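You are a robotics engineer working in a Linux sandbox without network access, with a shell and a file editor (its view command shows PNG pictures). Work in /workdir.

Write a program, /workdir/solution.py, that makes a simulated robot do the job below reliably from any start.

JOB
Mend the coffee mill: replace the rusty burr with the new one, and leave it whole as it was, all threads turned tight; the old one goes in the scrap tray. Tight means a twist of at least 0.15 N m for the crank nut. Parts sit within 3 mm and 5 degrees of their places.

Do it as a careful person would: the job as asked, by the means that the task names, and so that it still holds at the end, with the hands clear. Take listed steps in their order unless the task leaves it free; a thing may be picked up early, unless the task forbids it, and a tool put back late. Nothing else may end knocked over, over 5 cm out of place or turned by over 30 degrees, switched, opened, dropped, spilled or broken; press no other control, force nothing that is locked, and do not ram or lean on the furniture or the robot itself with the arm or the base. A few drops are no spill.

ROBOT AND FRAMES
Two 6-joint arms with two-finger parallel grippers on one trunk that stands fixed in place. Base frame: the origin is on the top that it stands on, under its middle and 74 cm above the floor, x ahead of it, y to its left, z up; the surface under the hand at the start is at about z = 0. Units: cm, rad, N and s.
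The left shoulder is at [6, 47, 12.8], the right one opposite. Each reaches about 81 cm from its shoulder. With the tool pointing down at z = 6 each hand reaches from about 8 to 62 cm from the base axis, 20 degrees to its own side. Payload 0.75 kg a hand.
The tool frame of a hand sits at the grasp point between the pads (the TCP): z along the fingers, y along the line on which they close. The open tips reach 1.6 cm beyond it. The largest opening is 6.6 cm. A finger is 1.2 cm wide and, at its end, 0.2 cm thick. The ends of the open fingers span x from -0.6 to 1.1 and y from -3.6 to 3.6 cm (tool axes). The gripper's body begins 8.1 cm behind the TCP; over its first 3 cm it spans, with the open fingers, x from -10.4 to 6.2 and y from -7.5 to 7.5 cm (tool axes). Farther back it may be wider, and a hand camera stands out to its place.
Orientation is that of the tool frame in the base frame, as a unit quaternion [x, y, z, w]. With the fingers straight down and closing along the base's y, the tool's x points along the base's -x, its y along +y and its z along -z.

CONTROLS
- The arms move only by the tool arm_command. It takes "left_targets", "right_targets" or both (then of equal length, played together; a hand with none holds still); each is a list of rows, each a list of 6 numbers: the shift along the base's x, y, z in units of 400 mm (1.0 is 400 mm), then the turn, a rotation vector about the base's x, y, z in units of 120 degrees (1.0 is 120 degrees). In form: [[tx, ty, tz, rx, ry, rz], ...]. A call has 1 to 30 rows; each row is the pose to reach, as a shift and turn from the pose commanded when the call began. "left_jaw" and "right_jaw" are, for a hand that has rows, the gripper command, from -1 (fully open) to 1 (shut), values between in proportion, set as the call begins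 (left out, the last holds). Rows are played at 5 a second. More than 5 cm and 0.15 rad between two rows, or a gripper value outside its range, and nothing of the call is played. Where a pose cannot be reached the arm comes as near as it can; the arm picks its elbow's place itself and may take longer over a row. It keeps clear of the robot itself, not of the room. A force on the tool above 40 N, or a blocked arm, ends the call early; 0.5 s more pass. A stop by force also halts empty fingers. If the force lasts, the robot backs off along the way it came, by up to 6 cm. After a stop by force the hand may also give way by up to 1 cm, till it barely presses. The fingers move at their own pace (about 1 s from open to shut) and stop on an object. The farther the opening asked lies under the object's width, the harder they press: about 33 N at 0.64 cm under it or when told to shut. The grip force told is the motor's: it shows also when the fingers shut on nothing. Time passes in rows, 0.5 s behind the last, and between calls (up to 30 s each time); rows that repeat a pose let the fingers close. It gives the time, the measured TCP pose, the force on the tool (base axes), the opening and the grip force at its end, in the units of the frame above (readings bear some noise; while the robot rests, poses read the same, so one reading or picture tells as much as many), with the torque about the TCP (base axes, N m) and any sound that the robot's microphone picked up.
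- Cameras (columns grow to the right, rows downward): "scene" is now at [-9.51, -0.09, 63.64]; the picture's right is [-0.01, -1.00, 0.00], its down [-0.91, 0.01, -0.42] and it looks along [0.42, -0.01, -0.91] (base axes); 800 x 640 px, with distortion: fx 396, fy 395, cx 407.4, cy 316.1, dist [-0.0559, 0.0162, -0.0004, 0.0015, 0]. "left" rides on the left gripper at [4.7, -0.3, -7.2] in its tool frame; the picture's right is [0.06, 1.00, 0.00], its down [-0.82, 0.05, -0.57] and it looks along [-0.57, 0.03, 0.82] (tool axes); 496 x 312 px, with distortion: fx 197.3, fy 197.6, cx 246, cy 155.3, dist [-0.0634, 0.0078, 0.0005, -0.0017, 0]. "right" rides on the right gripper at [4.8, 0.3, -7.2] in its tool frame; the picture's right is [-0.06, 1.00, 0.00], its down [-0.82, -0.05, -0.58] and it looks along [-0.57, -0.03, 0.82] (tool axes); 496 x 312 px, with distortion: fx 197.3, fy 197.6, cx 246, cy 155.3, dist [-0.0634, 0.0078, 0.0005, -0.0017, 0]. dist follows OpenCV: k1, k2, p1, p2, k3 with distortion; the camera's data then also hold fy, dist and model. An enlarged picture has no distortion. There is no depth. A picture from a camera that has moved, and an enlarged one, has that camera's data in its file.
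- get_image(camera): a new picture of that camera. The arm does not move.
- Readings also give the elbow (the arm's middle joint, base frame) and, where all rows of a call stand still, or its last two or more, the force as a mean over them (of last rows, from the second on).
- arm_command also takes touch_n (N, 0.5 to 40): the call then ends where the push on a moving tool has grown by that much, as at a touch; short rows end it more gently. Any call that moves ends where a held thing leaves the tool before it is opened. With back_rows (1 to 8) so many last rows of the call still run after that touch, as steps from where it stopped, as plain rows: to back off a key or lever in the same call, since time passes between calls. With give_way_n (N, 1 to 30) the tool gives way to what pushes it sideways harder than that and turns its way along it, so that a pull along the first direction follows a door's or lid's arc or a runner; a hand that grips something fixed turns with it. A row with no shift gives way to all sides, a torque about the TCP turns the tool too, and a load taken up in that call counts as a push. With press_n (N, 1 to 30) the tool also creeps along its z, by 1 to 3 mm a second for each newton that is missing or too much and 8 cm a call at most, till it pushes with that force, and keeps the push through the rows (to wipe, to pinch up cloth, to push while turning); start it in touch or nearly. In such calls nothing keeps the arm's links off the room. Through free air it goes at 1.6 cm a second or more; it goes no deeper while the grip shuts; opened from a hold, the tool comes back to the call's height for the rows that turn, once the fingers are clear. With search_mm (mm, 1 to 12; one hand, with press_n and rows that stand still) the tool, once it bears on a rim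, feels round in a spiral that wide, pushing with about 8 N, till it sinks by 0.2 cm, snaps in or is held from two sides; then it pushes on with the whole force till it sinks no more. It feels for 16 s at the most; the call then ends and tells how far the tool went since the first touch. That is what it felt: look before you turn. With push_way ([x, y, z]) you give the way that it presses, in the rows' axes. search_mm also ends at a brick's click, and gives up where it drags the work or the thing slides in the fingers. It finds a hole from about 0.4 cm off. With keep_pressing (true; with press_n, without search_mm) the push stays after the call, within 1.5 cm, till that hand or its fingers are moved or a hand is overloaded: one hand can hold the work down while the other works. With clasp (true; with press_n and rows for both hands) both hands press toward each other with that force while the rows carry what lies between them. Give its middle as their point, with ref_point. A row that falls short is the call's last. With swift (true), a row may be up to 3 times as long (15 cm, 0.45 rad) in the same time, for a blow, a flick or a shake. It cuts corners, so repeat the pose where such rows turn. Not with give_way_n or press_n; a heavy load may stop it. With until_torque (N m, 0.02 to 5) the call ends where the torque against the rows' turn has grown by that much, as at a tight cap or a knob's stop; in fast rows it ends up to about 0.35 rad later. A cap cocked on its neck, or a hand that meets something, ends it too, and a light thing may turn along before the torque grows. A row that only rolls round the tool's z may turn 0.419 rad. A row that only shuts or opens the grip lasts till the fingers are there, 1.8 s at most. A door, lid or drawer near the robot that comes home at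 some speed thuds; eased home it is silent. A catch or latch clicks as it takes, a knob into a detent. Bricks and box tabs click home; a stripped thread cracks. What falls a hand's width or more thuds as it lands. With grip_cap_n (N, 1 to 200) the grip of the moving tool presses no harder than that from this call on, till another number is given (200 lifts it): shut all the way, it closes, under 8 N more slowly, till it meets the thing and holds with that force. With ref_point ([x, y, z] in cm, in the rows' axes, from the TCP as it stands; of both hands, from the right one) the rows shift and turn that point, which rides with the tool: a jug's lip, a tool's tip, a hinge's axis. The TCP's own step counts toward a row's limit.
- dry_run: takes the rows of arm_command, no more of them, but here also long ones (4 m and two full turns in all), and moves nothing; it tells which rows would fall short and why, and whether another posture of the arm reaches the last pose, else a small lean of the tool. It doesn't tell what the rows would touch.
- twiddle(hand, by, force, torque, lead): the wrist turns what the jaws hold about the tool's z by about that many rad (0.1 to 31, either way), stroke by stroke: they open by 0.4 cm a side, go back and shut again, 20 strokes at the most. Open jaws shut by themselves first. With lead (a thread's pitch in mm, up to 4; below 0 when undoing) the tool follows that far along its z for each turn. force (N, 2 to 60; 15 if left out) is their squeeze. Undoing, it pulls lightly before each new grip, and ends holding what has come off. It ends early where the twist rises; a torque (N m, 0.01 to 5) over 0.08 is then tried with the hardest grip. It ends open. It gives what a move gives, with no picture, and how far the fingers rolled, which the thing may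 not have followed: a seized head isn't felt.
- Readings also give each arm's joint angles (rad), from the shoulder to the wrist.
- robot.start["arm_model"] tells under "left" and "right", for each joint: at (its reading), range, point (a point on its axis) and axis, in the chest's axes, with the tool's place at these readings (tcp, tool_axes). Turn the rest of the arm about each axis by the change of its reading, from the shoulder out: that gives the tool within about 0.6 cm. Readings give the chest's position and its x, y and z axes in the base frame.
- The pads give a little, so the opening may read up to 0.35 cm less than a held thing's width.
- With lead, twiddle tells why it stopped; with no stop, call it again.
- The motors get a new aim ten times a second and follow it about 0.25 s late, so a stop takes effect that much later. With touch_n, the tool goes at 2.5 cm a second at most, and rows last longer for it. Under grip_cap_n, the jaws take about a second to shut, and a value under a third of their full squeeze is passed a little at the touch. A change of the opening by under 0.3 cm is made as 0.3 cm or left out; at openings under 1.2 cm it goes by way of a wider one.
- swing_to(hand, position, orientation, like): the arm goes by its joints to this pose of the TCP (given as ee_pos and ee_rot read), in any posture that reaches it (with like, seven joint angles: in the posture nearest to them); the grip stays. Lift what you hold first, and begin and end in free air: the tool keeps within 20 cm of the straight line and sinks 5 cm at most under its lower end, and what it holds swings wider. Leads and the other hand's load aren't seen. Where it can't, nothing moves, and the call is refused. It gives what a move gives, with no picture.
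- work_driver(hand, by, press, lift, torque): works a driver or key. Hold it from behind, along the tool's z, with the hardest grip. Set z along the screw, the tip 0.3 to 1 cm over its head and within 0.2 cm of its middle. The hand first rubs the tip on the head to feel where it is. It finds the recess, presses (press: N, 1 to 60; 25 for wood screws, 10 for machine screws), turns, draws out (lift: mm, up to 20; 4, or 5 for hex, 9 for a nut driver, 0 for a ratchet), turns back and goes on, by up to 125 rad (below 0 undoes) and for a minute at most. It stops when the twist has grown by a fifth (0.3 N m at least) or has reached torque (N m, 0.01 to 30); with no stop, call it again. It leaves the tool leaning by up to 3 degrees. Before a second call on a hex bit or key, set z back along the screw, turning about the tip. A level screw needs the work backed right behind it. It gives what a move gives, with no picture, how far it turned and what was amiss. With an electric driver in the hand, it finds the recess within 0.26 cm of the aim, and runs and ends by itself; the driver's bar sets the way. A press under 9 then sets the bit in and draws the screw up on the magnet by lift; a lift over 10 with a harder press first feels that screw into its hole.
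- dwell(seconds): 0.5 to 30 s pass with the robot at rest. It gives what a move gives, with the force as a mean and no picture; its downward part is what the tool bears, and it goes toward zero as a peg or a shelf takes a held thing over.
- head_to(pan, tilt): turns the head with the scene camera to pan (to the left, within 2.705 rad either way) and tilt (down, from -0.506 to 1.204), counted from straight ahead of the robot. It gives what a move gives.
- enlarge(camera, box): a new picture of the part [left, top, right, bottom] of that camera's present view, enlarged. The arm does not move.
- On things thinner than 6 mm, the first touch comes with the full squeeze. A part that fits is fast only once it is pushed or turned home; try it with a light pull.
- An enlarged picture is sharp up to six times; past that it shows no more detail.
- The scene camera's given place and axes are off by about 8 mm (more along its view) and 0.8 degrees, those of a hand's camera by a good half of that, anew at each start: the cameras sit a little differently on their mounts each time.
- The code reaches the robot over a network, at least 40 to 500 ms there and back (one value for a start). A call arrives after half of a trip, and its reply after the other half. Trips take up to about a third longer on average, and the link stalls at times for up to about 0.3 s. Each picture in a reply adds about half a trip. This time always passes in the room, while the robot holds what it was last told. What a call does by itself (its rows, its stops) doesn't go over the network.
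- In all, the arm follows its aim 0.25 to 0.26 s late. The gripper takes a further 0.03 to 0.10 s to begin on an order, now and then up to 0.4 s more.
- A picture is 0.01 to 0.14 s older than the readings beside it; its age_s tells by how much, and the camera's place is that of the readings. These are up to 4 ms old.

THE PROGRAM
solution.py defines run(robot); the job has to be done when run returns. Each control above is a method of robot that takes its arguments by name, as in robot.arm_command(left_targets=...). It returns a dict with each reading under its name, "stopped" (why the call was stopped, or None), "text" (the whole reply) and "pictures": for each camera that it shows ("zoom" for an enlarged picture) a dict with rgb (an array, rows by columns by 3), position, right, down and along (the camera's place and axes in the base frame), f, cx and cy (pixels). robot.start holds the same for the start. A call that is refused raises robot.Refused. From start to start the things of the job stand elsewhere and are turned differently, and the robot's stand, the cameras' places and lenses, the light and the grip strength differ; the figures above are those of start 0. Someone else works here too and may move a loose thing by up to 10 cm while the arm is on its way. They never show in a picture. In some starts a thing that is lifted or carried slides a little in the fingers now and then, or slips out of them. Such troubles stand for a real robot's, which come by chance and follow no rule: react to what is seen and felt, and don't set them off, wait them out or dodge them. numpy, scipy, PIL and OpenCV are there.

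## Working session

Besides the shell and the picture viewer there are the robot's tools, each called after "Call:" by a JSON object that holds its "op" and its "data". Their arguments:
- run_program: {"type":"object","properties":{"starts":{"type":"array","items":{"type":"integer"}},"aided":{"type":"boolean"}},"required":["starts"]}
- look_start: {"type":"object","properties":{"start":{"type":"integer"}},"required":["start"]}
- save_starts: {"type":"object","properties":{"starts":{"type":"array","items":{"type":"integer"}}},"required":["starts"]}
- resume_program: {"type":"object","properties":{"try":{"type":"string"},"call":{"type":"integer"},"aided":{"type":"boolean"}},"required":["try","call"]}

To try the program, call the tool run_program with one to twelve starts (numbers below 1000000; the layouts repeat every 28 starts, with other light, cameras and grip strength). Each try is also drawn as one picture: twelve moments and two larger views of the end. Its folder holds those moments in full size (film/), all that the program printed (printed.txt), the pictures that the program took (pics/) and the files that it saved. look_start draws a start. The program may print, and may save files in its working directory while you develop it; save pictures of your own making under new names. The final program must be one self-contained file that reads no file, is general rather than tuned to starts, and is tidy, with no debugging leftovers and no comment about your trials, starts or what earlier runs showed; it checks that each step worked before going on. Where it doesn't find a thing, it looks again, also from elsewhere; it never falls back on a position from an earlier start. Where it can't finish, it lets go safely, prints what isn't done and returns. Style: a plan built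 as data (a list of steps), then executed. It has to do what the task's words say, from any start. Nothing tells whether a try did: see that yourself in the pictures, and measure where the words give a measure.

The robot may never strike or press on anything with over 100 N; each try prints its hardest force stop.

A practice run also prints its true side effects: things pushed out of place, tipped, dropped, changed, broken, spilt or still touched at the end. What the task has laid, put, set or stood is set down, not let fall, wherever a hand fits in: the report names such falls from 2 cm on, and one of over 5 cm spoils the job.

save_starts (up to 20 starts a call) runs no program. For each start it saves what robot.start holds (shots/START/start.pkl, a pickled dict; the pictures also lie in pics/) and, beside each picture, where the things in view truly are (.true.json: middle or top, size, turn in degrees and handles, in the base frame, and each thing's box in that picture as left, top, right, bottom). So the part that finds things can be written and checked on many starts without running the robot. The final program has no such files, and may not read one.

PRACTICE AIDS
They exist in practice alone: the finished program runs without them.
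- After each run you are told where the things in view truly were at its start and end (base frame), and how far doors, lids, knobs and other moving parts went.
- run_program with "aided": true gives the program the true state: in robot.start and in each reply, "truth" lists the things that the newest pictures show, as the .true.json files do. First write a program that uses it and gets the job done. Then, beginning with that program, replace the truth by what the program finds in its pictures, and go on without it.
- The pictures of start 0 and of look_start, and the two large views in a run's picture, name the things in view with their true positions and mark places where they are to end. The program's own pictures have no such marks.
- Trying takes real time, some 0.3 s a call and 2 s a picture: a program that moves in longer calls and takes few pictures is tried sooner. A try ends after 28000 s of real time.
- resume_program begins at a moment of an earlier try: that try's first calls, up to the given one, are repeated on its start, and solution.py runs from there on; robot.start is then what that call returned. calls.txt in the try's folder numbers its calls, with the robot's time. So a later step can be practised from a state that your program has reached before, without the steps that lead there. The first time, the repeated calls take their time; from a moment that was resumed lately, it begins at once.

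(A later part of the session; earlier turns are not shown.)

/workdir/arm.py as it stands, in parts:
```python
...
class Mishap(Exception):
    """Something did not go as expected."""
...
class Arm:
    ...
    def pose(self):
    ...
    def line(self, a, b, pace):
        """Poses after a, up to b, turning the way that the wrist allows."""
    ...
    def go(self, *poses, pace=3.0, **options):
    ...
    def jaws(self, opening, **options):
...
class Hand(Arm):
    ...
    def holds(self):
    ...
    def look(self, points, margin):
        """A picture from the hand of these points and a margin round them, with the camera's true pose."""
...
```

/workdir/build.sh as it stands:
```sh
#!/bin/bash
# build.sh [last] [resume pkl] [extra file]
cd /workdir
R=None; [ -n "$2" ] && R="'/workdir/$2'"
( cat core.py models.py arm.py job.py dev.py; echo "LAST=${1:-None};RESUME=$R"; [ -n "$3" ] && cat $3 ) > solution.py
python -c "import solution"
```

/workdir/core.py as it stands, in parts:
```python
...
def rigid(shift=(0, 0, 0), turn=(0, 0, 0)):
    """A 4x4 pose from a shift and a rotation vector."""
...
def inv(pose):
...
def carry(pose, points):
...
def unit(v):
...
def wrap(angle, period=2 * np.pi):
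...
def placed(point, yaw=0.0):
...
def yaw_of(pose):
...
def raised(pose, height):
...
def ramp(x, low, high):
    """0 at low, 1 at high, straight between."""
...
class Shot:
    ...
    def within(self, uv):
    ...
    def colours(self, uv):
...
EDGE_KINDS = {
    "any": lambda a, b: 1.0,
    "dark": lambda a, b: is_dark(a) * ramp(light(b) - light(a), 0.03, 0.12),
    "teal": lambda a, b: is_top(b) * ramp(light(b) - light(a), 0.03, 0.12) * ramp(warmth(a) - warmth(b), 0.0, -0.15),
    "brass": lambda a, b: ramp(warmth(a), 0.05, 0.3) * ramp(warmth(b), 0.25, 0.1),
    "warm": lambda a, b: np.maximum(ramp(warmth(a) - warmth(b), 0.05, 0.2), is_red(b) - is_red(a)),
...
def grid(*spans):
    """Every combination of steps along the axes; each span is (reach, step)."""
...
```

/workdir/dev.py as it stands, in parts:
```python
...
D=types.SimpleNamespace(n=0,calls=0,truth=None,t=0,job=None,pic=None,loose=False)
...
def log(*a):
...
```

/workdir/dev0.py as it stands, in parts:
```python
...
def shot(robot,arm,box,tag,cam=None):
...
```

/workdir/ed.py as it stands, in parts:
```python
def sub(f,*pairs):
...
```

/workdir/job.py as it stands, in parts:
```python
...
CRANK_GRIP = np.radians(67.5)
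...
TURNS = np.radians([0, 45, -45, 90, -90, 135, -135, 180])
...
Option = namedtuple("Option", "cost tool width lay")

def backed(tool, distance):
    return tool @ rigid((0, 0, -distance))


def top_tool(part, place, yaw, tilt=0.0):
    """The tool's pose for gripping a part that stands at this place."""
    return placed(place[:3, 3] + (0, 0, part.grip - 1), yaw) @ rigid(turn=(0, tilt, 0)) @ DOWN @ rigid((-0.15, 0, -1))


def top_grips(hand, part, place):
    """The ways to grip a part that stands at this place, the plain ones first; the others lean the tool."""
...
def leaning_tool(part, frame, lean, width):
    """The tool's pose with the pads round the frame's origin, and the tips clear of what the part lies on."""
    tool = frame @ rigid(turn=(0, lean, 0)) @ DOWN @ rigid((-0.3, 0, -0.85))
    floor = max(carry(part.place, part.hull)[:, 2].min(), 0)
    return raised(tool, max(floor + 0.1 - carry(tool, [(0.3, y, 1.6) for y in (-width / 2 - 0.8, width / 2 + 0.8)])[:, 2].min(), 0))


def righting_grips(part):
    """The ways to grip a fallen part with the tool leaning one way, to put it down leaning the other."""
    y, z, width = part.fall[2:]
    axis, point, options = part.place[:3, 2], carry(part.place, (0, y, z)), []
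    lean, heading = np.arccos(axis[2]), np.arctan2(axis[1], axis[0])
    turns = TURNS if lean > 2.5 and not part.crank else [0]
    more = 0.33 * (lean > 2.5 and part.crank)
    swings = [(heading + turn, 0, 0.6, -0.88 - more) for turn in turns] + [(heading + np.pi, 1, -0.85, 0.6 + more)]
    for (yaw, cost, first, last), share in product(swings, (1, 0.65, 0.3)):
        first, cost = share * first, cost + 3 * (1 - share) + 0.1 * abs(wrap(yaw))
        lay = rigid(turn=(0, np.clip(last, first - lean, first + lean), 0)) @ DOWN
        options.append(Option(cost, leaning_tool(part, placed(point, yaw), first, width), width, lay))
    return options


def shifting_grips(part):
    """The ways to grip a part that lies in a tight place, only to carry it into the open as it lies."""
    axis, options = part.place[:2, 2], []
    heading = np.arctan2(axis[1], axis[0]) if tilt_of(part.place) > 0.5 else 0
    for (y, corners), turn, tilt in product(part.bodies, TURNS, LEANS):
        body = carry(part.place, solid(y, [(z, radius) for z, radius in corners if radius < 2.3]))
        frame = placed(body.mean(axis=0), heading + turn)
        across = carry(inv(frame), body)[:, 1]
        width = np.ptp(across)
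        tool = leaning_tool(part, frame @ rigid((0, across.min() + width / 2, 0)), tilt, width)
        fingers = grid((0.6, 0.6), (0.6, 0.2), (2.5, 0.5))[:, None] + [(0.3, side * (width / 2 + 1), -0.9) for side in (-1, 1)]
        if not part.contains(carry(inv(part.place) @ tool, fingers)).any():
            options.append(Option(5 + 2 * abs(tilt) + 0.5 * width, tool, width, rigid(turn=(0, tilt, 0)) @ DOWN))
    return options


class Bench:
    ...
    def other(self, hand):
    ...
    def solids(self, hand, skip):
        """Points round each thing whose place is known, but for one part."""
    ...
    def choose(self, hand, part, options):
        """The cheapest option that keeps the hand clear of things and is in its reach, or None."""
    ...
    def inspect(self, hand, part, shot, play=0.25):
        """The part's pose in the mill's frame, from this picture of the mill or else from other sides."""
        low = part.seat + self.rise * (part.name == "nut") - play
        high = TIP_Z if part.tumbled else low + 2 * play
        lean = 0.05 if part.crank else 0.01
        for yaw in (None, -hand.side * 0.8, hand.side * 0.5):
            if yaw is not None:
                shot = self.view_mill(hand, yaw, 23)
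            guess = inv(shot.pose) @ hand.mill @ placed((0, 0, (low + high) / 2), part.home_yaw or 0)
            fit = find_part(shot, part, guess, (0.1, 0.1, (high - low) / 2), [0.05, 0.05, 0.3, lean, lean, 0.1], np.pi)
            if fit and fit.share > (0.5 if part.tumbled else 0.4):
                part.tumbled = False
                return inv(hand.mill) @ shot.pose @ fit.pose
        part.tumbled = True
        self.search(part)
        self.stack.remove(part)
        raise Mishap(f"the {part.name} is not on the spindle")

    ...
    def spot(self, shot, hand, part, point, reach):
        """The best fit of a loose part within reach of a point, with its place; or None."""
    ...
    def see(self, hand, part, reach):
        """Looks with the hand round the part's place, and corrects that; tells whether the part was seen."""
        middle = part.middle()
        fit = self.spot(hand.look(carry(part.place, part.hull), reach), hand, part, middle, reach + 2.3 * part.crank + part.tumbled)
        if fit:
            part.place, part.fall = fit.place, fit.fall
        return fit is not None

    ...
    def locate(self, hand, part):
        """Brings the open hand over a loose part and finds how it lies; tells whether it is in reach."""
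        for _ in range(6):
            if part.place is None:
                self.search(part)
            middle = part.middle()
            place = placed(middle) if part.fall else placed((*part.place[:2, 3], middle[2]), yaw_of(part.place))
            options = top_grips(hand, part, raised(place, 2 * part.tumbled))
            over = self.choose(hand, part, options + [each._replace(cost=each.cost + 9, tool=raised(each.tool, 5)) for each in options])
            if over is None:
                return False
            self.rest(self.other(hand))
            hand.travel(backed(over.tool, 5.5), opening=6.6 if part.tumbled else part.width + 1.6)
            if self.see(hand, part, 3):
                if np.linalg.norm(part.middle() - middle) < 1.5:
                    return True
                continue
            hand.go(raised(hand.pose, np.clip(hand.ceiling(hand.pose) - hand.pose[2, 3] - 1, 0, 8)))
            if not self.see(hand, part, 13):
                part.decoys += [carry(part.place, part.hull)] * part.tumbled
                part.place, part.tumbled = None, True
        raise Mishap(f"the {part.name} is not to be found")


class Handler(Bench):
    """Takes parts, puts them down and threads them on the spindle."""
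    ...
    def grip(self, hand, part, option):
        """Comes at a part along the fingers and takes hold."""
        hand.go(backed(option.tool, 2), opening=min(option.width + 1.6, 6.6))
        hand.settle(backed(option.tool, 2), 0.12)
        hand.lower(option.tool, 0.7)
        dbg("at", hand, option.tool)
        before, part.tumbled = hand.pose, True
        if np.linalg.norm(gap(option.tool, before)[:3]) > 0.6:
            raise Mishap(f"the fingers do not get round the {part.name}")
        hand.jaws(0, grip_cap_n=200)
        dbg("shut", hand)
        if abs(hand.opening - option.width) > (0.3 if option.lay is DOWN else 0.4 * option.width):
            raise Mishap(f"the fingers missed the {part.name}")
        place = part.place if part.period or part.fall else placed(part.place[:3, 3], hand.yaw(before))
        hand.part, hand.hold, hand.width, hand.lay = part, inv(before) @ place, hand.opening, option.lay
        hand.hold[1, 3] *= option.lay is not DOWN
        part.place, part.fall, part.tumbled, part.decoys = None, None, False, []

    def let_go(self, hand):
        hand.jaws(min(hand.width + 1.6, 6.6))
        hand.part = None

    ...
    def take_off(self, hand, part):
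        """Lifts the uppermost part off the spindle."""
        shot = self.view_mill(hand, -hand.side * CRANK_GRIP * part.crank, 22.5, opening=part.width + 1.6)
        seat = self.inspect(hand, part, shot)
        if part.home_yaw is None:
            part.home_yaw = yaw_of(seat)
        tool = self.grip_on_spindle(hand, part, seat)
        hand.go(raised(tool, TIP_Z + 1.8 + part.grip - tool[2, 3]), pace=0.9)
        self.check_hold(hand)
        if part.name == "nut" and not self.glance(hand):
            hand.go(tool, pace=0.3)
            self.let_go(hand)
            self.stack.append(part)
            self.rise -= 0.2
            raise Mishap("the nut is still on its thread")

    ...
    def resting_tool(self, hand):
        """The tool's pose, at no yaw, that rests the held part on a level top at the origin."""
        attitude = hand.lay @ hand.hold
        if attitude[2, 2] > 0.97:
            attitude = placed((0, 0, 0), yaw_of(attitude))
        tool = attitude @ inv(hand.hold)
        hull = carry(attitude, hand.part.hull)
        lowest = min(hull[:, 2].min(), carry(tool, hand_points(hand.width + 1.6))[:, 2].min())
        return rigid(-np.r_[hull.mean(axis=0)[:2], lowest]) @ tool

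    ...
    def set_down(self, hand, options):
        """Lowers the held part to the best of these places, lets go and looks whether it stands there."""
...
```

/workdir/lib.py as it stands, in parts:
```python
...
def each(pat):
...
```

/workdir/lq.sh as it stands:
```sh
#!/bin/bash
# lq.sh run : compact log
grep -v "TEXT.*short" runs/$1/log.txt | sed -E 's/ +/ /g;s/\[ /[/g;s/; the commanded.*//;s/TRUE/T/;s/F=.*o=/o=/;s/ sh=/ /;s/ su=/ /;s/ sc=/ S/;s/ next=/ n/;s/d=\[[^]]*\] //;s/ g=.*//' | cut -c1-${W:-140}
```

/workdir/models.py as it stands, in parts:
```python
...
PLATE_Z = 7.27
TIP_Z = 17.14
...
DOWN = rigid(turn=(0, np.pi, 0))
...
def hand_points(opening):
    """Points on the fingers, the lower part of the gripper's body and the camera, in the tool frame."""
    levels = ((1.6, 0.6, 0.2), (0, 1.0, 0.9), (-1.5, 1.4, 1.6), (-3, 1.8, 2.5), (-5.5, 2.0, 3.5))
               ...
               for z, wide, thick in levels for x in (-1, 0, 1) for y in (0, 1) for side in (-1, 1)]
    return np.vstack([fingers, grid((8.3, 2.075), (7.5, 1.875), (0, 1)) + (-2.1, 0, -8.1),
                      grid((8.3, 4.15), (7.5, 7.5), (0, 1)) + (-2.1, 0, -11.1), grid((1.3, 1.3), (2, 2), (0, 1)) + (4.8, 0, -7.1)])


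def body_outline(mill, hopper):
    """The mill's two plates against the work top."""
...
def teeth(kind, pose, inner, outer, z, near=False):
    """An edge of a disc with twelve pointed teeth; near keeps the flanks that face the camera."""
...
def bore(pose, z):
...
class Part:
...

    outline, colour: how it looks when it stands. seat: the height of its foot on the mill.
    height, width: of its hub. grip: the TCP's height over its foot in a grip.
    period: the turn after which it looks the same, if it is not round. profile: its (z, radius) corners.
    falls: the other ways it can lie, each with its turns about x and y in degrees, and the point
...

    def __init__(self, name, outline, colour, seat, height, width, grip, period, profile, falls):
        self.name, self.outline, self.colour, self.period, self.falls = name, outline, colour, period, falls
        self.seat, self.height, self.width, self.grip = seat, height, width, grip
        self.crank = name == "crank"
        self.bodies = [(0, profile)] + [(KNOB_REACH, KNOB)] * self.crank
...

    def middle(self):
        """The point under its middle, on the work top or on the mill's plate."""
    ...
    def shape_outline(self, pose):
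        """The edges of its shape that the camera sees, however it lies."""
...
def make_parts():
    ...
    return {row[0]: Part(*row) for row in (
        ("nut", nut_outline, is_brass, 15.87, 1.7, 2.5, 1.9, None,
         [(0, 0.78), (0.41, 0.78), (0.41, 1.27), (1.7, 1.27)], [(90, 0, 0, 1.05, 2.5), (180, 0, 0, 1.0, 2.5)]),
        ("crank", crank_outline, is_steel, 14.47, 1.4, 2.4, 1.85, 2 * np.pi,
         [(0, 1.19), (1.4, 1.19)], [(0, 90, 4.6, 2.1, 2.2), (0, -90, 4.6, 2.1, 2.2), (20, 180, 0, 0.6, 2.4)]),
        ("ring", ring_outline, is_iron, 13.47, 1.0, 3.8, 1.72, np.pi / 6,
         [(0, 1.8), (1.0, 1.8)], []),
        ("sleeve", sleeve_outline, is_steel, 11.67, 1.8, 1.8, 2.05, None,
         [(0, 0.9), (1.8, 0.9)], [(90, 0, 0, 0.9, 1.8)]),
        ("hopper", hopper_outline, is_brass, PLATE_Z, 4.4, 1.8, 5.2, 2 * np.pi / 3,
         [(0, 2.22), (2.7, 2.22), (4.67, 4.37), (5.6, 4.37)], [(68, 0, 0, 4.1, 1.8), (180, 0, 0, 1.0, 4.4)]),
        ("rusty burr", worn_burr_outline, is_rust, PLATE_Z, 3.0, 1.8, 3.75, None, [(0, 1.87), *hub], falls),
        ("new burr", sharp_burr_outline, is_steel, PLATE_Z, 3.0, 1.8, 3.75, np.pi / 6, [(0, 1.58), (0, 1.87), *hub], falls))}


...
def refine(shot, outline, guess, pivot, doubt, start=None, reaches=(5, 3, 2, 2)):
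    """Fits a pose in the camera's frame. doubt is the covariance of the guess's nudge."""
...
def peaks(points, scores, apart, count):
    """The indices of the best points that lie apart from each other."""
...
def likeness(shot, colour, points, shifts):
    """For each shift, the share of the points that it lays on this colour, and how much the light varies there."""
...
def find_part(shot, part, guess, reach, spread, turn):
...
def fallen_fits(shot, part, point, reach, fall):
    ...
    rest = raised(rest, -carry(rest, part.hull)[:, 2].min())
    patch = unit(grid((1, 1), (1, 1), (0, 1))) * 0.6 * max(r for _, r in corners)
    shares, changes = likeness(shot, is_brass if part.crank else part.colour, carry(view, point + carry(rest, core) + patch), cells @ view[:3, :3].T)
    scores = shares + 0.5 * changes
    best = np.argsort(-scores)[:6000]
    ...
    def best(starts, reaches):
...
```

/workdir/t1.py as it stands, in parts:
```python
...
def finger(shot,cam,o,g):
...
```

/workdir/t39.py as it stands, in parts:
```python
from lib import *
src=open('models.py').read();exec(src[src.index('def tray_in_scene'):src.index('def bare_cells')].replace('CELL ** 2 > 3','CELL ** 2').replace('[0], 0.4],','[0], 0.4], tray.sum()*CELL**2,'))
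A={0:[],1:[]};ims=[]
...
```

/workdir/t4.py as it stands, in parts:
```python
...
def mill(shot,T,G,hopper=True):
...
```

```bash
cd /workdir && P=runs/043_start106/pics; python mont.py v/a.png 3 500 $P/153_scene.png $P/156_zoom.png $P/161_zoom.png $P/320_zoom.png $P/331_scene.png $P/334_zoom.png; sed -n 278,298p runs/043_start106/calls.txt | tr '\n' ';'
```

```text
278 527.9 s arm_command;279 529.9 s arm_command;280 530.1 s enlarge;281 530.8 s dry_run;282 534.9 s arm_command;283 535.1 s enlarge;284 535.9 s dry_run;285 537.5 s arm_command;286 539.5 s arm_command;287 540.8 s arm_command;288 542.6 s arm_command;289 543.5 s swing_to;290 545.1 s arm_command;291 546.1 s swing_to;292 547.4 s arm_command;293 551.4 s arm_command;294 551.7 s get_image;295 555.1 s dry_run;296 558.3 s arm_command;297 558.6 s enlarge;298 560.7 s arm_command;
```

View /workdir/v/a.png

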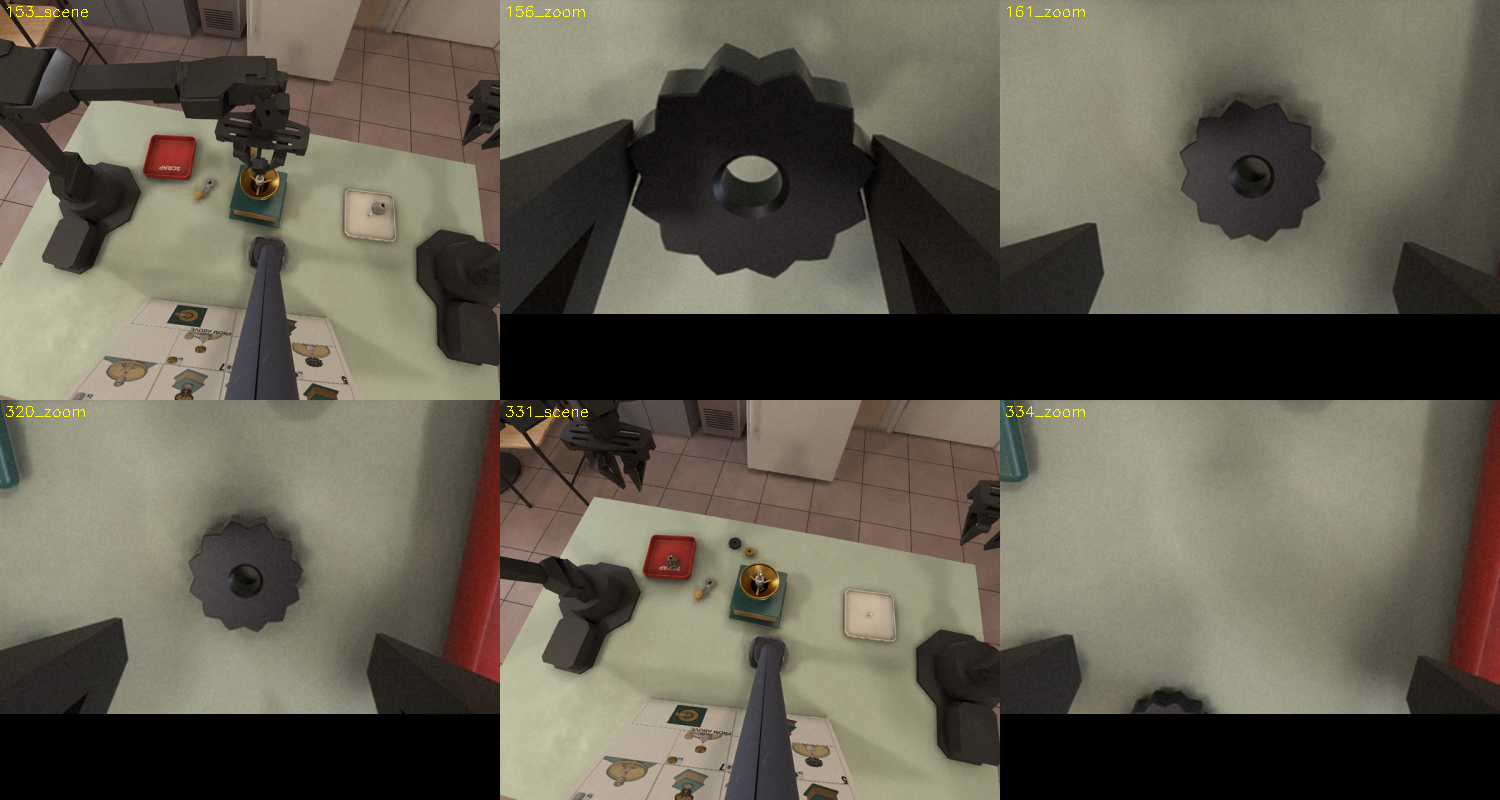

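```bash
cd /workdir && for r in 031_start29 032_start42 025_start5; do echo == $r; awk '/^STEP/{s=$0} /mill [lr]/{ if (match($0,/TRUE \[[^]]*\]/)) {t=substr($0,RSTART,RLENGTH); if (t!=l) print s, t; l=t}} /MISHAP/{print s, $0}' runs/$r/log.txt | cut -c1-170; done; for r in 031_start29 032_start42; do ./lq.sh $r | awk '/^STEP 7/,/^STEP 8/' | head -24; done
```

```text
== 031_start29
STEP 0 survey new burr call=2 t=2 pics=0 TRUE [14.5, -5.0, 8.6]
STEP 6 park hopper call=171 t=285 pics=44  MISHAP stopped in row 5 (right hand): the held thing left the tool; the commanded pose is now the measured one
STEP 6 park hopper call=171 t=285 pics=44 TRUE [14.4, -5.7, 8.6]
== 032_start42
STEP 0 survey new burr call=2 t=2 pics=0 TRUE [14.5, 0.0, 8.6]
STEP 2 park nut call=96 t=197 pics=30  MISHAP stopped in row 10 (right hand): the force on the tool passed its limit at 47 N (the readings are from after the stop); the c
STEP 3 park crank call=143 t=264 pics=43  MISHAP stopped in row 11 (right hand): the force on the tool passed its limit at 40 N (the readings are from after the stop); th
STEP 5 park sleeve call=205 t=365 pics=58 TRUE [13.5, 1.2, 8.6]
STEP 8 install new burr call=257 t=465 pics=69  MISHAP stopped in row 11 (right hand): the force on the tool passed its limit at 40 N (the readings are from after the sto
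STEP 10 install sleeve call=378 t=666 pics=101  MISHAP there is no room for the sleeve
STEP 10 install sleeve call=378 t=666 pics=101  MISHAP there is no room for the sleeve
STEP 10 install sleeve call=378 t=666 pics=101  MISHAP there is no room for the sleeve
STEP 10 install sleeve call=378 t=666 pics=101  MISHAP there is no room for the sleeve
STEP 10 install sleeve call=378 t=666 pics=101  MISHAP there is no room for the sleeve
STEP 10 install sleeve call=378 t=666 pics=101  MISHAP there is no room for the sleeve
STEP 10 install sleeve call=378 t=666 pics=101  MISHAP there is no room for the sleeve
STEP 10 install sleeve call=378 t=666 pics=101  MISHAP there is no room for the sleeve
== 025_start5
STEP 0 survey new burr call=2 t=5 pics=0 TRUE [19.5, 0.0, 8.6]
STEP 1 unscrew nut call=21 t=45 pics=8  MISHAP unscrew nut stopped in row 2 (right hand): the held thing left the tool; the commanded pose is now the measured one
STEP 1 unscrew nut call=21 t=45 pics=8  MISHAP unscrew nut stopped in row 2 (right hand): the held thing left the tool; the commanded pose is now the measured one
STEP 1 unscrew nut call=21 t=45 pics=8 TRUE [19.2, -0.4, 8.6]
STEP 1 unscrew nut call=21 t=45 pics=8  MISHAP unscrew nut stopped in row 2 (right hand): the held thing left the tool; the commanded pose is now the measured one
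STEP 7 scrap rusty burr call=201 t=338 pics=51
 tray [31.8 27.4 0.4] False
 p53 mill r 0.93 183 at=[14.08 -5.59 0. ] 0.5 T [14.4, -5.7, 8.6] y90 t0 z0.0
 p53 see rusty burr 0.61 72 [14.1 -5.58 7.25] [-0.2 -0. 0.5] T [14.4, -5.7, 8.8] y90 t0 z7.3
 at r c207 t=350 p=[14.28 -5.56 11.06] err=[0.05 0.02 0.04 0.16 0.03 0.02] o=3.34
 shut r c208 t=351 p=[14.28 -5.59 11.06] yaw=0 o=1.71
 p54 held rusty burr 0.61 63 [0.13 0. 3.91] [-0.9 -0.2 180. ] T [14.4, -5.8, 20.4] y90 t0 z18.9
 choose right [27.67 0.01 3.91] [0. 0.95] 14.63 14.63 14.63
 p56 held rusty burr 0.57 58 [0.14 0.01 3.91] [-1.1 -0.4 180. ] T [27.9, -0.1, 4.1] y90 t1 z2.5
 down r c216 t=363 p=[27.83 0.06 3.73] err=[0.16 0.05 -0.18 0.16 -0.18 -0.1 ] o=1.71
 p57 r loose rusty burr r2 0.65 S1.14 up [27.66 0.11 0.12] y-0 T [28.1, 0.0, 1.5] y90 t0 z0.0
 choose left [28.3 1.2 3.75] [0. 0.] 0.0 0.0 0.0
 p58 l loose rusty burr r3 0.56 S1.04 up [27.93 0.55 0.17] y-0 T [28.1, 0.0, 1.5] y90 t0 z0.0
 choose left [28.08 0.55 3.92] [0. 0.] 0.0 0.0 0.0
 at l c226 t=379 p=[28.11 0.55 3.82] err=[0.03 -0. -0.1 0.18 -0.03 -0.07] o=3.39
 shut l c227 t=380 p=[28.08 0.5 3.84] yaw=-0 o=1.71
 p59 held rusty burr 0.55 56 [0.08 0. 3.92] [-1.3 0.3 180. ] T [28.0, 0.1, 4.3] y90 t0 z2.8
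 choose left [30.57 28.17 4.32] [-0.01 1.3 ] 0.0 0.0 0.0
 p60 held rusty burr 0.52 54 [0.06 0.05 3.95] [-1.4 -0.8 180. ] T [30.9, 27.7, 4.7] y90 t2 z3.2
 down l c234 t=390 p=[30.67 28.15 4.2 ] err=[0.13 -0.05 -0.16 -0.18 -0.04 0.17] o=1.71
 p61 l loose rusty burr r2 0.41 S0.58 up [30.64 28.21 -0.14] y-0 T [31.1, 27.7, 1.9] y89 t0 z0.4
 tray [32. 27.4 0.4] True
STEP 8 install new burr call=239 t=396 pics=62
STEP 7 scrap rusty burr call=238 t=427 pics=65
 tray [24.4 31.6 0.4] False
 p67 mill l FAIL 0.04 7 at=[14.97 0.45 0.01] -1.1 T [13.5, 1.2, 8.6] y79 t0 z0.0
 p67 mill l SHIFTED 0.85 142 at=[14.26 1.31 0. ] -11.7 T [13.5, 1.2, 8.6] y79 t0 z0.0
 p67 see rusty burr 0.50 59 [14.28 1.39 7.22] [-0.1 -0.2 -11.7] T [13.5, 1.3, 8.8] y78 t0 z7.3
 at l c245 t=443 p=[14.38 1.21 11.01] err=[-0.02 -0.1 -0.01 -0.08 -0.11 0.08] o=3.4
 shut l c246 t=444 p=[14.41 1.26 11. ] yaw=0 o=1.66
 p68 held rusty burr 0.58 59 [0.07 0.04 3.92] [-1. -0.6 -180. ] T [13.5, 1.3, 20.2] y77 t0 z18.7
 choose left [24.15 32.65 4.33] [0.01 1.18] 0.0 0.0 0.0
DROPPED rusty burr
 tray [24.4 31.6 0.4] True
STEP 8 install new burr call=257 t=465 pics=69
```

```bash
cd /workdir && cat ed.py && cat x3.py x4.py && python - <<'E'
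from ed import *
sub('job.py',('''        low = part.seat + self.rise * (part.name == "nut") - play
        high = TIP_Z if part.tumbled else low + 2 * play
        lean = 0.05 if part.crank else 0.01
''','''        seat = part.seat + self.rise * (part.name == "nut")
        heights = np.arange(seat, TIP_Z, 2 * play) if part.tumbled else [seat]
        spread = [0.05, 0.05, 0.3, *[0.05 if part.crank else 0.01] * 2, 0.1]
'''),('''            guess = inv(shot.pose) @ hand.mill @ placed((0, 0, (low + high) / 2), part.home_yaw or 0)
            fit = find_part(shot, part, guess, (0.1, 0.1, (high - low) / 2), [0.05, 0.05, 0.3, lean, lean, 0.1], np.pi)
            if fit and fit.share > (0.5 if part.tumbled else 0.4):
''','''            guesses = [inv(shot.pose) @ hand.mill @ placed((0, 0, z), part.home_yaw or 0) for z in heights]
            fits = [find_part(shot, part, guess, (0.1, 0.1, play), spread, np.pi) for guess in guesses]
            fit = max(filter(None, fits), key=lambda fit: fit.share, default=None)
            if fit and fit.share > (part.proof if part.tumbled else 0.4):
'''),('''        """The part's pose in the mill's frame, from this picture of the mill or else from other sides."""
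''','''        """The part's pose in the mill's frame, from this picture of the mill or else from other sides.

        A part that has slipped may hang anywhere on the spindle, or lie elsewhere.
        """
'''))
sub('models.py',
('''    outline, colour: how it looks when it stands. seat: the height of its foot on the mill.
    height, width: of its hub. grip: the TCP's height over its foot in a grip.
''','''    outline, colour: how it looks when it stands. proof: the share of its outline that tells it from
    the part below it. seat: the height of its foot on the mill. height, width: of its hub.
    grip: the TCP's height over its foot in a grip.
'''),
('''    def __init__(self, name, outline, colour, seat, height, width, grip, period, profile, falls):
        self.name, self.outline, self.colour, self.period, self.falls = name, outline, colour, period, falls
        self.seat, self.height, self.width, self.grip = seat, height, width, grip
''','''    def __init__(self, name, outline, colour, proof, seat, height, width, grip, period, profile, falls):
        self.name, self.outline, self.colour, self.proof, self.falls = name, outline, colour, proof, falls
        self.seat, self.height, self.width, self.grip, self.period = seat, height, width, grip, period
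'''),
('nut_outline, is_brass, 15.87','nut_outline, is_brass, 0.53, 15.87'),
('crank_outline, is_steel, 14.47','crank_outline, is_steel, 0.43, 14.47'),
('ring_outline, is_iron, 13.47','ring_outline, is_iron, 0.52, 13.47'),
('sleeve_outline, is_steel, 11.67','sleeve_outline, is_steel, 0.6, 11.67'),
('hopper_outline, is_brass, PLATE_Z','hopper_outline, is_brass, 0.43, PLATE_Z'),
('''is_rust, PLATE_Z, 3.0, 1.8, 3.75, None, [(0, 1.87), *hub], falls),''','''is_rust, 0.43, PLATE_Z, 3.0, 1.8, 3.75, None,
         [(0, 1.87), *hub], falls),'''),
('''is_steel, PLATE_Z, 3.0, 1.8, 3.75, np.pi / 6, [(0, 1.58), (0, 1.87), *hub], falls))}''','''is_steel, 0.43, PLATE_Z, 3.0, 1.8, 3.75, np.pi / 6,
         [(0, 1.58), (0, 1.87), *hub], falls))}'''))
E
awk '{ if (length($0)>120) print FILENAME":"FNR": "$0 }' core.py models.py arm.py job.py | grep -v dbg
```

```text
def sub(f,*pairs):
    s=open(f).read()
    for a,b in pairs:
        assert a in s,(f,a)
        s=s.replace(a,b)
    open(f,'w').write(s)
def cut(f,a,b,new):
    s=open(f).read();i=s.index(a);j=s.index(b,i+1) if b else len(s);open(f,'w').write(s[:i]+new+s[j:])

_set_down=Handler.set_down
DROPPED=set()
def set_down(s,hand,options):
    part=hand.part
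    if part.name in DROPPED: return _set_down(s,hand,options)
    DROPPED.add(part.name)
    rng=np.random.default_rng(int(abs(hand.read[0,3])*1e4)+len(DROPPED))
    if part.name=='rusty burr':
        DROPPED.discard(part.name);part.name='rusty burr';D.rust=getattr(D,'rust',0)+1
        if D.rust>1: return _set_down(s,hand,options)
    option=s.choose(hand,part,options)
    hand.travel(raised(option.tool,4))
    for k in range(10):
        a=rng.uniform(0,6.28);goal=moved(raised(option.tool,2.5),np.r_[0,0,0,.95*np.cos(a),.95*np.sin(a),0])
        goal[2,3]+=max(0,1-carry(goal,hand_points(6))[:,2].min(),1-carry(goal@hand.hold,part.hull)[:,2].min())
        if hand.reaches(hand.line(hand.pose,goal,2)): break
    hand.go(goal);hand.jaws(6.6);hand.part=None;part.place=None;part.tumbled=True
    hand.go(backed(hand.pose,4));hand.go(raised(option.tool,9))
    log('DROPPED',part.name)
Handler.set_down=set_down
_install=Job.install
def install(s,part):
    if part.name=='new burr' and part.name not in DROPPED:
        s.take(s.worker,part);s.put_aside(s.worker)
    _install(s,part)
Job.install=install

DROPS={};RNG=[None]
_follow=Arm.follow
def travel(s,goal,**o):
    path=s.route(goal);part=s.part
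    if RNG[0] is None: RNG[0]=np.random.default_rng(int(abs(s.robot.start['left_ee_pos'][0])*1e4))
    rng=RNG[0]
    if part and s.lay is DOWN and len(path)>5 and part.name in WHICH and part.name not in DROPS and rng.random()<.6:
        mid=[i for i,p in enumerate(path) if np.linalg.norm(p[:2,3]-s.mill[:2,3])>NEAR and i<len(path)-2]
        if mid:
            k=int(rng.choice(mid));DROPS[part.name]=1
            if k: s.follow(path[:k],rest=False)
            s.follow(path[k:k+2],rest=False,opening=min(s.width+1.2,6.6));s.jaws(0)
            log('DROPPED',part.name,path[k][:3,3]);raise Mishap('test drop')
    s.follow(path,**o)
Hand.travel=travel
WHICH=('nut','crank','ring','sleeve','hopper','rusty burr','new burr');NEAR=8
core.py:115:         other.rgb, other.clear = (cv2.resize(a, None, fx=scale, fy=scale, interpolation=cv2.INTER_AREA) for a in (self.rgb, self.clear))
core.py:116:         other.f, other.centre, other.size = self.f * scale, (self.centre + 0.5) * scale - 0.5, np.array(other.clear.shape[::-1])
core.py:309:             a, b, c, d = (shot.colours(uv + k) for k in (-across, across, across[..., ::-1] * (1, -1), across[..., ::-1] * (-1, 1)))
core.py:311:             total += curve.weight * np.sum(EDGE_KINDS[curve.kind](a, b) * np.sqrt(ramp(step, 0.02, 0.25)) * shot.within(uv), axis=0)
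models.py:47:                       grid((8.3, 4.15), (7.5, 7.5), (0, 1)) + (-2.1, 0, -11.1), grid((1.3, 1.3), (2, 2), (0, 1)) + (4.8, 0, -7.1)])
models.py:125:     return [teeth("any", pose, 1.642, 1.904, 0.98), teeth("dark", pose, 1.642, 1.904, 0.015, near=True), *bore(pose, 1.0)]
models.py:137:         curves += [line("any", spoke, (1.1, 0.18, 0), (2.8, 0.18, 0), 10), line("any", spoke, (2.8, -0.18, 0), (1.1, -0.18, 0), 10)]
models.py:288:         fit = refine(shot, part.outline, pose @ rigid(-start[:3]), part.height, np.diag(np.square(spread)), start, (3, 2, 2))
models.py:319:         return np.mean(np.maximum(ramp(change.std(axis=1), 0.015, 0.04), ramp(np.abs(change.mean(axis=1) + 0.2), 0.55, 0.8)))
models.py:334:     shares, changes = likeness(shot, is_brass if part.crank else part.colour, carry(view, point + carry(rest, core) + patch), cells @ view[:3, :3].T)
models.py:345:         fit = refine(shot, lambda pose: part.shape_outline(pose @ rest), view @ placed(point + (x, y, 0), np.arctan2(sin, cos)),
models.py:400:     return best([fit.nudge + (7 * b, -7 * a, 0, a, b, 0) for a, b in grid((0.08, 0.04), (0.08, 0.04))], (10, 8, 6, 4, 3, 2, 2))
arm.py:235:         doubt = self.doubt + np.diag(np.square([0.0004] * 6 + ([4, 4, 0.25] if shifted else [0.03, 0.03, 0.002]) + [0] * 6))
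job.py:54:     return [Option(cost + 9 * abs(tilt), top_tool(part, place, yaw, tilt), part.width, rigid(turn=(0, tilt, 0)) @ DOWN if tilt else DOWN)
job.py:62:     return raised(tool, max(floor + 0.1 - carry(tool, [(0.3, y, 1.6) for y in (-width / 2 - 0.8, width / 2 + 0.8)])[:, 2].min(), 0))
job.py:90:         fingers = grid((0.6, 0.6), (0.6, 0.2), (2.5, 0.5))[:, None] + [(0.3, side * (width / 2 + 1), -0.9) for side in (-1, 1)]
job.py:204:         points = np.array([[carry(backed(each.tool, back), hand_points(min(each.width + 1.6, 6.6))) for each in options] for back in (0, 3, 5.5)])
job.py:288:         fits, higher = [], [points for points in self.solids(hand, part) + part.decoys if points[:, 2].max() > point[2] + 0.5]
job.py:299:         fit = self.spot(hand.look(carry(part.place, part.hull), reach), hand, part, middle, reach + 2.3 * part.crank + part.tumbled)
job.py:317:         """Looks for a part where something new lies, then all over the top, then with the hands on and round the mill."""
job.py:358:             over = self.choose(hand, part, options + [each._replace(cost=each.cost + 9, tool=raised(each.tool, 5)) for each in options])
job.py:418:         yaw = yaw_of(part.place) - hand.side * CRANK_GRIP if part.crank else wrap(yaw_of(part.place), part.period) if part.period else 0
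job.py:464:             option = self.choose(hand, part, (righting_grips(part) if part.fall else top_grips(hand, part, part.place)) + shifting_grips(part))
job.py:521:             options += [Option(total[i], rigid(cells[i]) @ tool, hand.width, None) for i in peaks(cells, 1 / total, 5, 2)]
job.py:723:             self.set_down(hand, [Option(abs(turn), placed(middle, turn) @ self.resting_tool(hand), hand.width, None) for turn in TURNS])
```

```bash
cd /workdir && python - <<'E'
from ed import *
sub('core.py',
('''        other.rgb, other.clear = (cv2.resize(a, None, fx=scale, fy=scale, interpolation=cv2.INTER_AREA) for a in (self.rgb, self.clear))
        other.f, other.centre, other.size = self.f * scale, (self.centre + 0.5) * scale - 0.5, np.array(other.clear.shape[::-1])
''','''        other.rgb, other.clear = (cv2.resize(image, None, fx=scale, fy=scale, interpolation=cv2.INTER_AREA)
                                  for image in (self.rgb, self.clear))
        other.f, other.centre = self.f * scale, (self.centre + 0.5) * scale - 0.5
        other.size = np.array(other.clear.shape[::-1])
'''),
('''            a, b, c, d = (shot.colours(uv + k) for k in (-across, across, across[..., ::-1] * (1, -1), across[..., ::-1] * (-1, 1)))
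''','''            along = across[..., ::-1] * (1, -1)
            a, b, c, d = (shot.colours(uv + k) for k in (-across, across, along, -along))
'''),
('''            total += curve.weight * np.sum(EDGE_KINDS[curve.kind](a, b) * np.sqrt(ramp(step, 0.02, 0.25)) * shot.within(uv), axis=0)
''','''            worth = EDGE_KINDS[curve.kind](a, b) * np.sqrt(ramp(step, 0.02, 0.25)) * shot.within(uv)
            total += curve.weight * np.sum(worth, axis=0)
'''))
sub('models.py',
('''    return np.vstack([fingers, grid((8.3, 2.075), (7.5, 1.875), (0, 1)) + (-2.1, 0, -8.1),
                      grid((8.3, 4.15), (7.5, 7.5), (0, 1)) + (-2.1, 0, -11.1), grid((1.3, 1.3), (2, 2), (0, 1)) + (4.8, 0, -7.1)])
''','''    return np.vstack([fingers,
                      grid((8.3, 2.075), (7.5, 1.875), (0, 1)) + (-2.1, 0, -8.1),
                      grid((8.3, 4.15), (7.5, 7.5), (0, 1)) + (-2.1, 0, -11.1),
                      grid((1.3, 1.3), (2, 2), (0, 1)) + (4.8, 0, -7.1)])
'''),
('''teeth("dark", pose, 1.642, 1.904, 0.015, near=True), *bore(pose, 1.0)]''','''teeth("dark", pose, 1.642, 1.904, 0.015, near=True),
            *bore(pose, 1.0)]'''),
('''(2.8, 0.18, 0), 10), line("any", spoke''','''(2.8, 0.18, 0), 10),
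                   line("any", spoke'''),
('''        fit = refine(shot, part.outline, pose @ rigid(-start[:3]), part.height, np.diag(np.square(spread)), start, (3, 2, 2))
''','''        doubt = np.diag(np.square(spread))
        fit = refine(shot, part.outline, pose @ rigid(-start[:3]), part.height, doubt, start, (3, 2, 2))
'''),
('''        return np.mean(np.maximum(ramp(change.std(axis=1), 0.015, 0.04), ramp(np.abs(change.mean(axis=1) + 0.2), 0.55, 0.8)))
''','''        hue, shade = change.std(axis=1), np.abs(change.mean(axis=1) + 0.2)
        return np.mean(np.maximum(ramp(hue, 0.015, 0.04), ramp(shade, 0.55, 0.8)))
'''),
('''    patch = unit(grid((1, 1), (1, 1), (0, 1))) * 0.6 * max(r for _, r in corners)
    shares, changes = likeness(shot, is_brass if part.crank else part.colour, carry(view, point + carry(rest, core) + patch), cells @ view[:3, :3].T)
''','''    patch = point + carry(rest, core) + unit(grid((1, 1), (1, 1), (0, 1))) * 0.6 * max(r for _, r in corners)
    colour = is_brass if part.crank else part.colour
    shares, changes = likeness(shot, colour, carry(view, patch), cells @ view[:3, :3].T)
'''),
('''        fit = refine(shot, lambda pose: part.shape_outline(pose @ rest), view @ placed(point + (x, y, 0), np.arctan2(sin, cos)),
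                     0, np.diag(np.square([0.3, 0.3, 0.2, 0.015, 0.015, 0.12])), None, (4, 3, 3, 2))
''','''        guess = view @ placed(point + (x, y, 0), np.arctan2(sin, cos))
        doubt = np.diag(np.square([0.3, 0.3, 0.2, 0.015, 0.015, 0.12]))
        fit = refine(shot, lambda pose: part.shape_outline(pose @ rest), guess, 0, doubt, None, (4, 3, 3, 2))
'''),
('''    return best([fit.nudge + (7 * b, -7 * a, 0, a, b, 0) for a, b in grid((0.08, 0.04), (0.08, 0.04))], (10, 8, 6, 4, 3, 2, 2))
''','''    leaning = [fit.nudge + (7 * b, -7 * a, 0, a, b, 0) for a, b in grid((0.08, 0.04), (0.08, 0.04))]
    return best(leaning, (10, 8, 6, 4, 3, 2, 2))
'''))
sub('arm.py',
('''        doubt = self.doubt + np.diag(np.square([0.0004] * 6 + ([4, 4, 0.25] if shifted else [0.03, 0.03, 0.002]) + [0] * 6))
''','''        drift = [4, 4, 0.25] if shifted else [0.03, 0.03, 0.002]
        doubt = self.doubt + np.diag(np.square([0.0004] * 6 + drift + [0] * 6))
'''))
sub('job.py',
('''part.width, rigid(turn=(0, tilt, 0)) @ DOWN if tilt else DOWN)
            for tilt''','''part.width, leant(tilt) if tilt else DOWN)
            for tilt'''),
('''def top_tool(''','''def leant(angle):
    """The tool's turn with the fingers down, but leaning by this angle about the line on which they close."""
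    return rigid(turn=(0, angle, 0)) @ DOWN


def top_tool('''),
('yaw) @ rigid(turn=(0, tilt, 0)) @ DOWN @ rigid((-0.15','yaw) @ leant(tilt) @ rigid((-0.15'),
('frame @ rigid(turn=(0, lean, 0)) @ DOWN @','frame @ leant(lean) @'),
('lay = rigid(turn=(0, np.clip(last, first - lean, first + lean), 0)) @ DOWN','lay = leant(np.clip(last, first - lean, first + lean))'),
('tool, width, rigid(turn=(0, tilt, 0)) @ DOWN))','tool, width, leant(tilt)))'),
('''    return raised(tool, max(floor + 0.1 - carry(tool, [(0.3, y, 1.6) for y in (-width / 2 - 0.8, width / 2 + 0.8)])[:, 2].min(), 0))
''','''    tips = carry(tool, [(0.3, side * (width / 2 + 0.8), 1.6) for side in (-1, 1)])
    return raised(tool, max(floor + 0.1 - tips[:, 2].min(), 0))
'''),
('''        fingers = grid((0.6, 0.6), (0.6, 0.2), (2.5, 0.5))[:, None] + [(0.3, side * (width / 2 + 1), -0.9) for side in (-1, 1)]
''','''        finger = grid((0.6, 0.6), (0.6, 0.2), (2.5, 0.5))
        fingers = finger[:, None] + [(0.3, side * (width / 2 + 1), -0.9) for side in (-1, 1)]
'''),
('''        points = np.array([[carry(backed(each.tool, back), hand_points(min(each.width + 1.6, 6.6))) for each in options] for back in (0, 3, 5.5)])
''','''        points = np.array([[carry(backed(each.tool, back), hand_points(opening_for(each.width))) for each in options]
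                           for back in (0, 3, 5.5)])
'''),
('''def backed(''','''def opening_for(width):
    return min(width + 1.6, 6.6)


def backed('''),
('opening=min(option.width + 1.6, 6.6)','opening=opening_for(option.width)'),
('hand.jaws(min(hand.width + 1.6, 6.6))','hand.jaws(opening_for(hand.width))'),
('6.6 if part.tumbled else part.width + 1.6','6.6 if part.tumbled else opening_for(part.width)'),
('opening=part.width + 1.6','opening=opening_for(part.width)'),
('hand_points(hand.width + 1.6)','hand_points(opening_for(hand.width))'),
('''        fits, higher = [], [points for points in self.solids(hand, part) + part.decoys if points[:, 2].max() > point[2] + 0.5]
''','''        higher = [points for points in self.solids(hand, part) + part.decoys if points[:, 2].max() > point[2] + 0.5]
        fits = []
'''),
('''        middle = part.middle()
        fit = self.spot(hand.look(carry(part.place, part.hull), reach), hand, part, middle, reach + 2.3 * part.crank + part.tumbled)
''','''        shot = hand.look(carry(part.place, part.hull), reach)
        fit = self.spot(shot, hand, part, part.middle(), reach + 2.3 * part.crank + part.tumbled)
'''),
('Looks for a part where something new lies, then all over the top, then with the hands on and round the mill.','Looks for a part where something new lies, then all over the top, then with the hands by the mill.'),
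('''            over = self.choose(hand, part, options + [each._replace(cost=each.cost + 9, tool=raised(each.tool, 5)) for each in options])
''','''            higher = [each._replace(cost=each.cost + 9, tool=raised(each.tool, 5)) for each in options]
            over = self.choose(hand, part, options + higher)
'''),
('''        yaw = yaw_of(part.place) - hand.side * CRANK_GRIP if part.crank else wrap(yaw_of(part.place), part.period) if part.period else 0
        tool = top_tool(part, part.place, yaw)
''','''        yaw = wrap(yaw_of(part.place), part.period) if part.period else 0
        tool = top_tool(part, part.place, yaw - hand.side * CRANK_GRIP * part.crank)
'''),
('''            option = self.choose(hand, part, (righting_grips(part) if part.fall else top_grips(hand, part, part.place)) + shifting_grips(part))
''','''            grips = righting_grips(part) if part.fall else top_grips(hand, part, part.place)
            option = self.choose(hand, part, grips + shifting_grips(part))
'''),
('''            options += [Option(total[i], rigid(cells[i]) @ tool, hand.width, None) for i in peaks(cells, 1 / total, 5, 2)]
''','''            best = peaks(cells, 1 / total, 5, 2)
            options += [Option(total[i], rigid(cells[i]) @ tool, hand.width, None) for i in best]
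'''),
('''            self.set_down(hand, [Option(abs(turn), placed(middle, turn) @ self.resting_tool(hand), hand.width, None) for turn in TURNS])
''','''            tool = self.resting_tool(hand)
            self.set_down(hand, [Option(abs(turn), placed(middle, turn) @ tool, hand.width, None) for turn in TURNS])
'''))
E
awk '{ if (length($0)>120) print FILENAME":"FNR": "$0 }' core.py models.py arm.py job.py | grep -v dbg
cat > x7.py <<'E'

# slip test on the spindle: each part is let go once on the way up and once on the way down
SLIPS=set()
_gos=Handler.grip_on_spindle
def grip_on_spindle(s,hand,part,seat):
    tool=_gos(s,hand,part,seat)
    if D.step.split()[0] in ('park','scrap') and ('up',part.name) not in SLIPS:
        SLIPS.add(('up',part.name))
        h=float(np.clip(TIP_Z-.6-part.seat-s.rise*(part.name=='nut'),0.1,4))
        hand.go(raised(tool,h),pace=.9);hand.jaws(hand.width+1.2);hand.jaws(0)
        log('SLIPPED',part.name,h);raise Mishap('test slip')
    return tool
Handler.grip_on_spindle=grip_on_spindle
_ch=Handler.check_hold
def check_hold(s,hand):
    part=hand.part
    if D.step.split()[0]=='install' and ('down',part.name) not in SLIPS and hand.holds():
        foot=inv(hand.mill)@hand.pose@hand.hold
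        if np.hypot(*foot[:2,3])<.5 and foot[2,3]<TIP_Z-.3:
            SLIPS.add(('down',part.name));hand.jaws(hand.width+1.2);hand.go(raised(hand.pose,3));hand.jaws(0)
            log('SLIPPED',part.name);raise Mishap('test slip')
    return _ch(s,hand)
Handler.check_hold=check_hold
E
./build.sh 16 "" x7.py
```

```text
(no output)
```

Call:
{"op": "run_program", "data": {"starts": [110,57], "aided": true}}

```text
start 110: the program ran to its end; ended at 1093 s after 633 calls; force stops 0; side effects: none; picture: runs/044_start110/film.png
truly, at the start (base frame, cm): coffee mill middle [19.5, 0.0, 8.6], turned 90.0 degrees; new burr middle [24.1, -33.4, 1.9], turned 78.0 degrees; bean hopper middle [19.5, 0.0, 10.1], turned 90.0 degrees; setting ring middle [19.5, 0.0, 14.0], turned 90.0 degrees; mill crank middle [19.5, 2.2, 16.0], turned 90.0 degrees; crank nut middle [19.5, 0.0, 16.7], turned 90.0 degrees; rusty burr middle [19.5, 0.0, 8.8], turned 90.0 degrees; scrap tray top [31.6, 33.6, 0.4], turned 63.0 degrees; scrap tray middle [31.6, 33.6, 1.3], turned 63.0 degrees; spares tray middle [22.4, -30.2, 0.8], turned 82.0 degrees
truly, at the end (base frame, cm): coffee mill middle [19.5, 0.0, 8.6], turned 90.0 degrees; new burr middle [19.5, 0.0, 8.8], turned 88.0 degrees; bean hopper middle [19.5, 0.0, 10.1], turned 92.0 degrees; setting ring middle [19.5, 0.0, 14.0], turned 84.0 degrees; mill crank middle [19.5, 2.2, 16.0], turned 90.0 degrees; crank nut middle [19.5, 0.0, 16.7], turned 135.0 degrees; rusty burr middle [32.1, 34.2, 1.9], turned 92.0 degrees; scrap tray top [31.6, 33.6, 0.4], turned 63.0 degrees; spares tray middle [22.4, -30.2, 0.8], turned 82.0 degrees; scrap tray middle [31.6, 33.6, 1.3], turned 63.0 degrees
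mishap: test slip
mishap: test slip
mishap: the fingers missed the crank
mishap: test slip
mishap: test slip
mishap: test slip
mishap: test slip
mishap: test slip
mishap: test slip
mishap: test slip
mishap: test slip
mishap: test slip
mishap: test slip

start 57: the program ran to its end; ended at 1123 s after 674 calls; force stops 0; side effects: none; picture: runs/044_start57/film.png
truly, at the start (base frame, cm): coffee mill middle [14.5, -5.0, 8.6], turned 90.0 degrees; new burr middle [20.1, -49.4, 1.5], turned -177.0 degrees; bean hopper middle [14.5, -5.0, 10.1], turned 90.0 degrees; setting ring middle [14.5, -5.0, 14.0], turned 90.0 degrees; mill crank middle [14.5, -2.8, 16.0], turned 90.0 degrees; crank nut middle [14.5, -5.0, 16.7], turned 90.0 degrees; rusty burr middle [14.5, -5.0, 8.8], turned 90.0 degrees; scrap tray top [29.9, 26.9, 0.4], turned 94.0 degrees; scrap tray middle [29.9, 26.9, 1.3], turned 94.0 degrees; spares tray middle [20.7, -34.4, 0.8], turned 109.0 degrees
truly, at the end (base frame, cm): coffee mill middle [14.5, -5.1, 8.6], turned 90.0 degrees; new burr middle [14.5, -5.1, 8.8], turned 178.0 degrees; bean hopper middle [14.5, -5.0, 10.1], turned 91.0 degrees; setting ring middle [14.5, -5.1, 14.0], turned 90.0 degrees; mill crank middle [14.4, -2.9, 16.0], turned 92.0 degrees; crank nut middle [14.5, -5.1, 16.7], turned 26.0 degrees; rusty burr middle [29.5, 26.0, 1.9], turned 90.0 degrees; scrap tray top [29.9, 26.9, 0.4], turned 94.0 degrees; spares tray middle [20.7, -34.4, 0.8], turned 109.0 degrees; scrap tray middle [29.9, 26.9, 1.3], turned 94.0 degrees
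mishap: test slip
mishap: test slip
mishap: test slip
mishap: test slip
mishap: test slip
mishap: test slip
mishap: test slip
mishap: test slip
mishap: test slip
mishap: test slip
mishap: test slip
mishap: test slip
```

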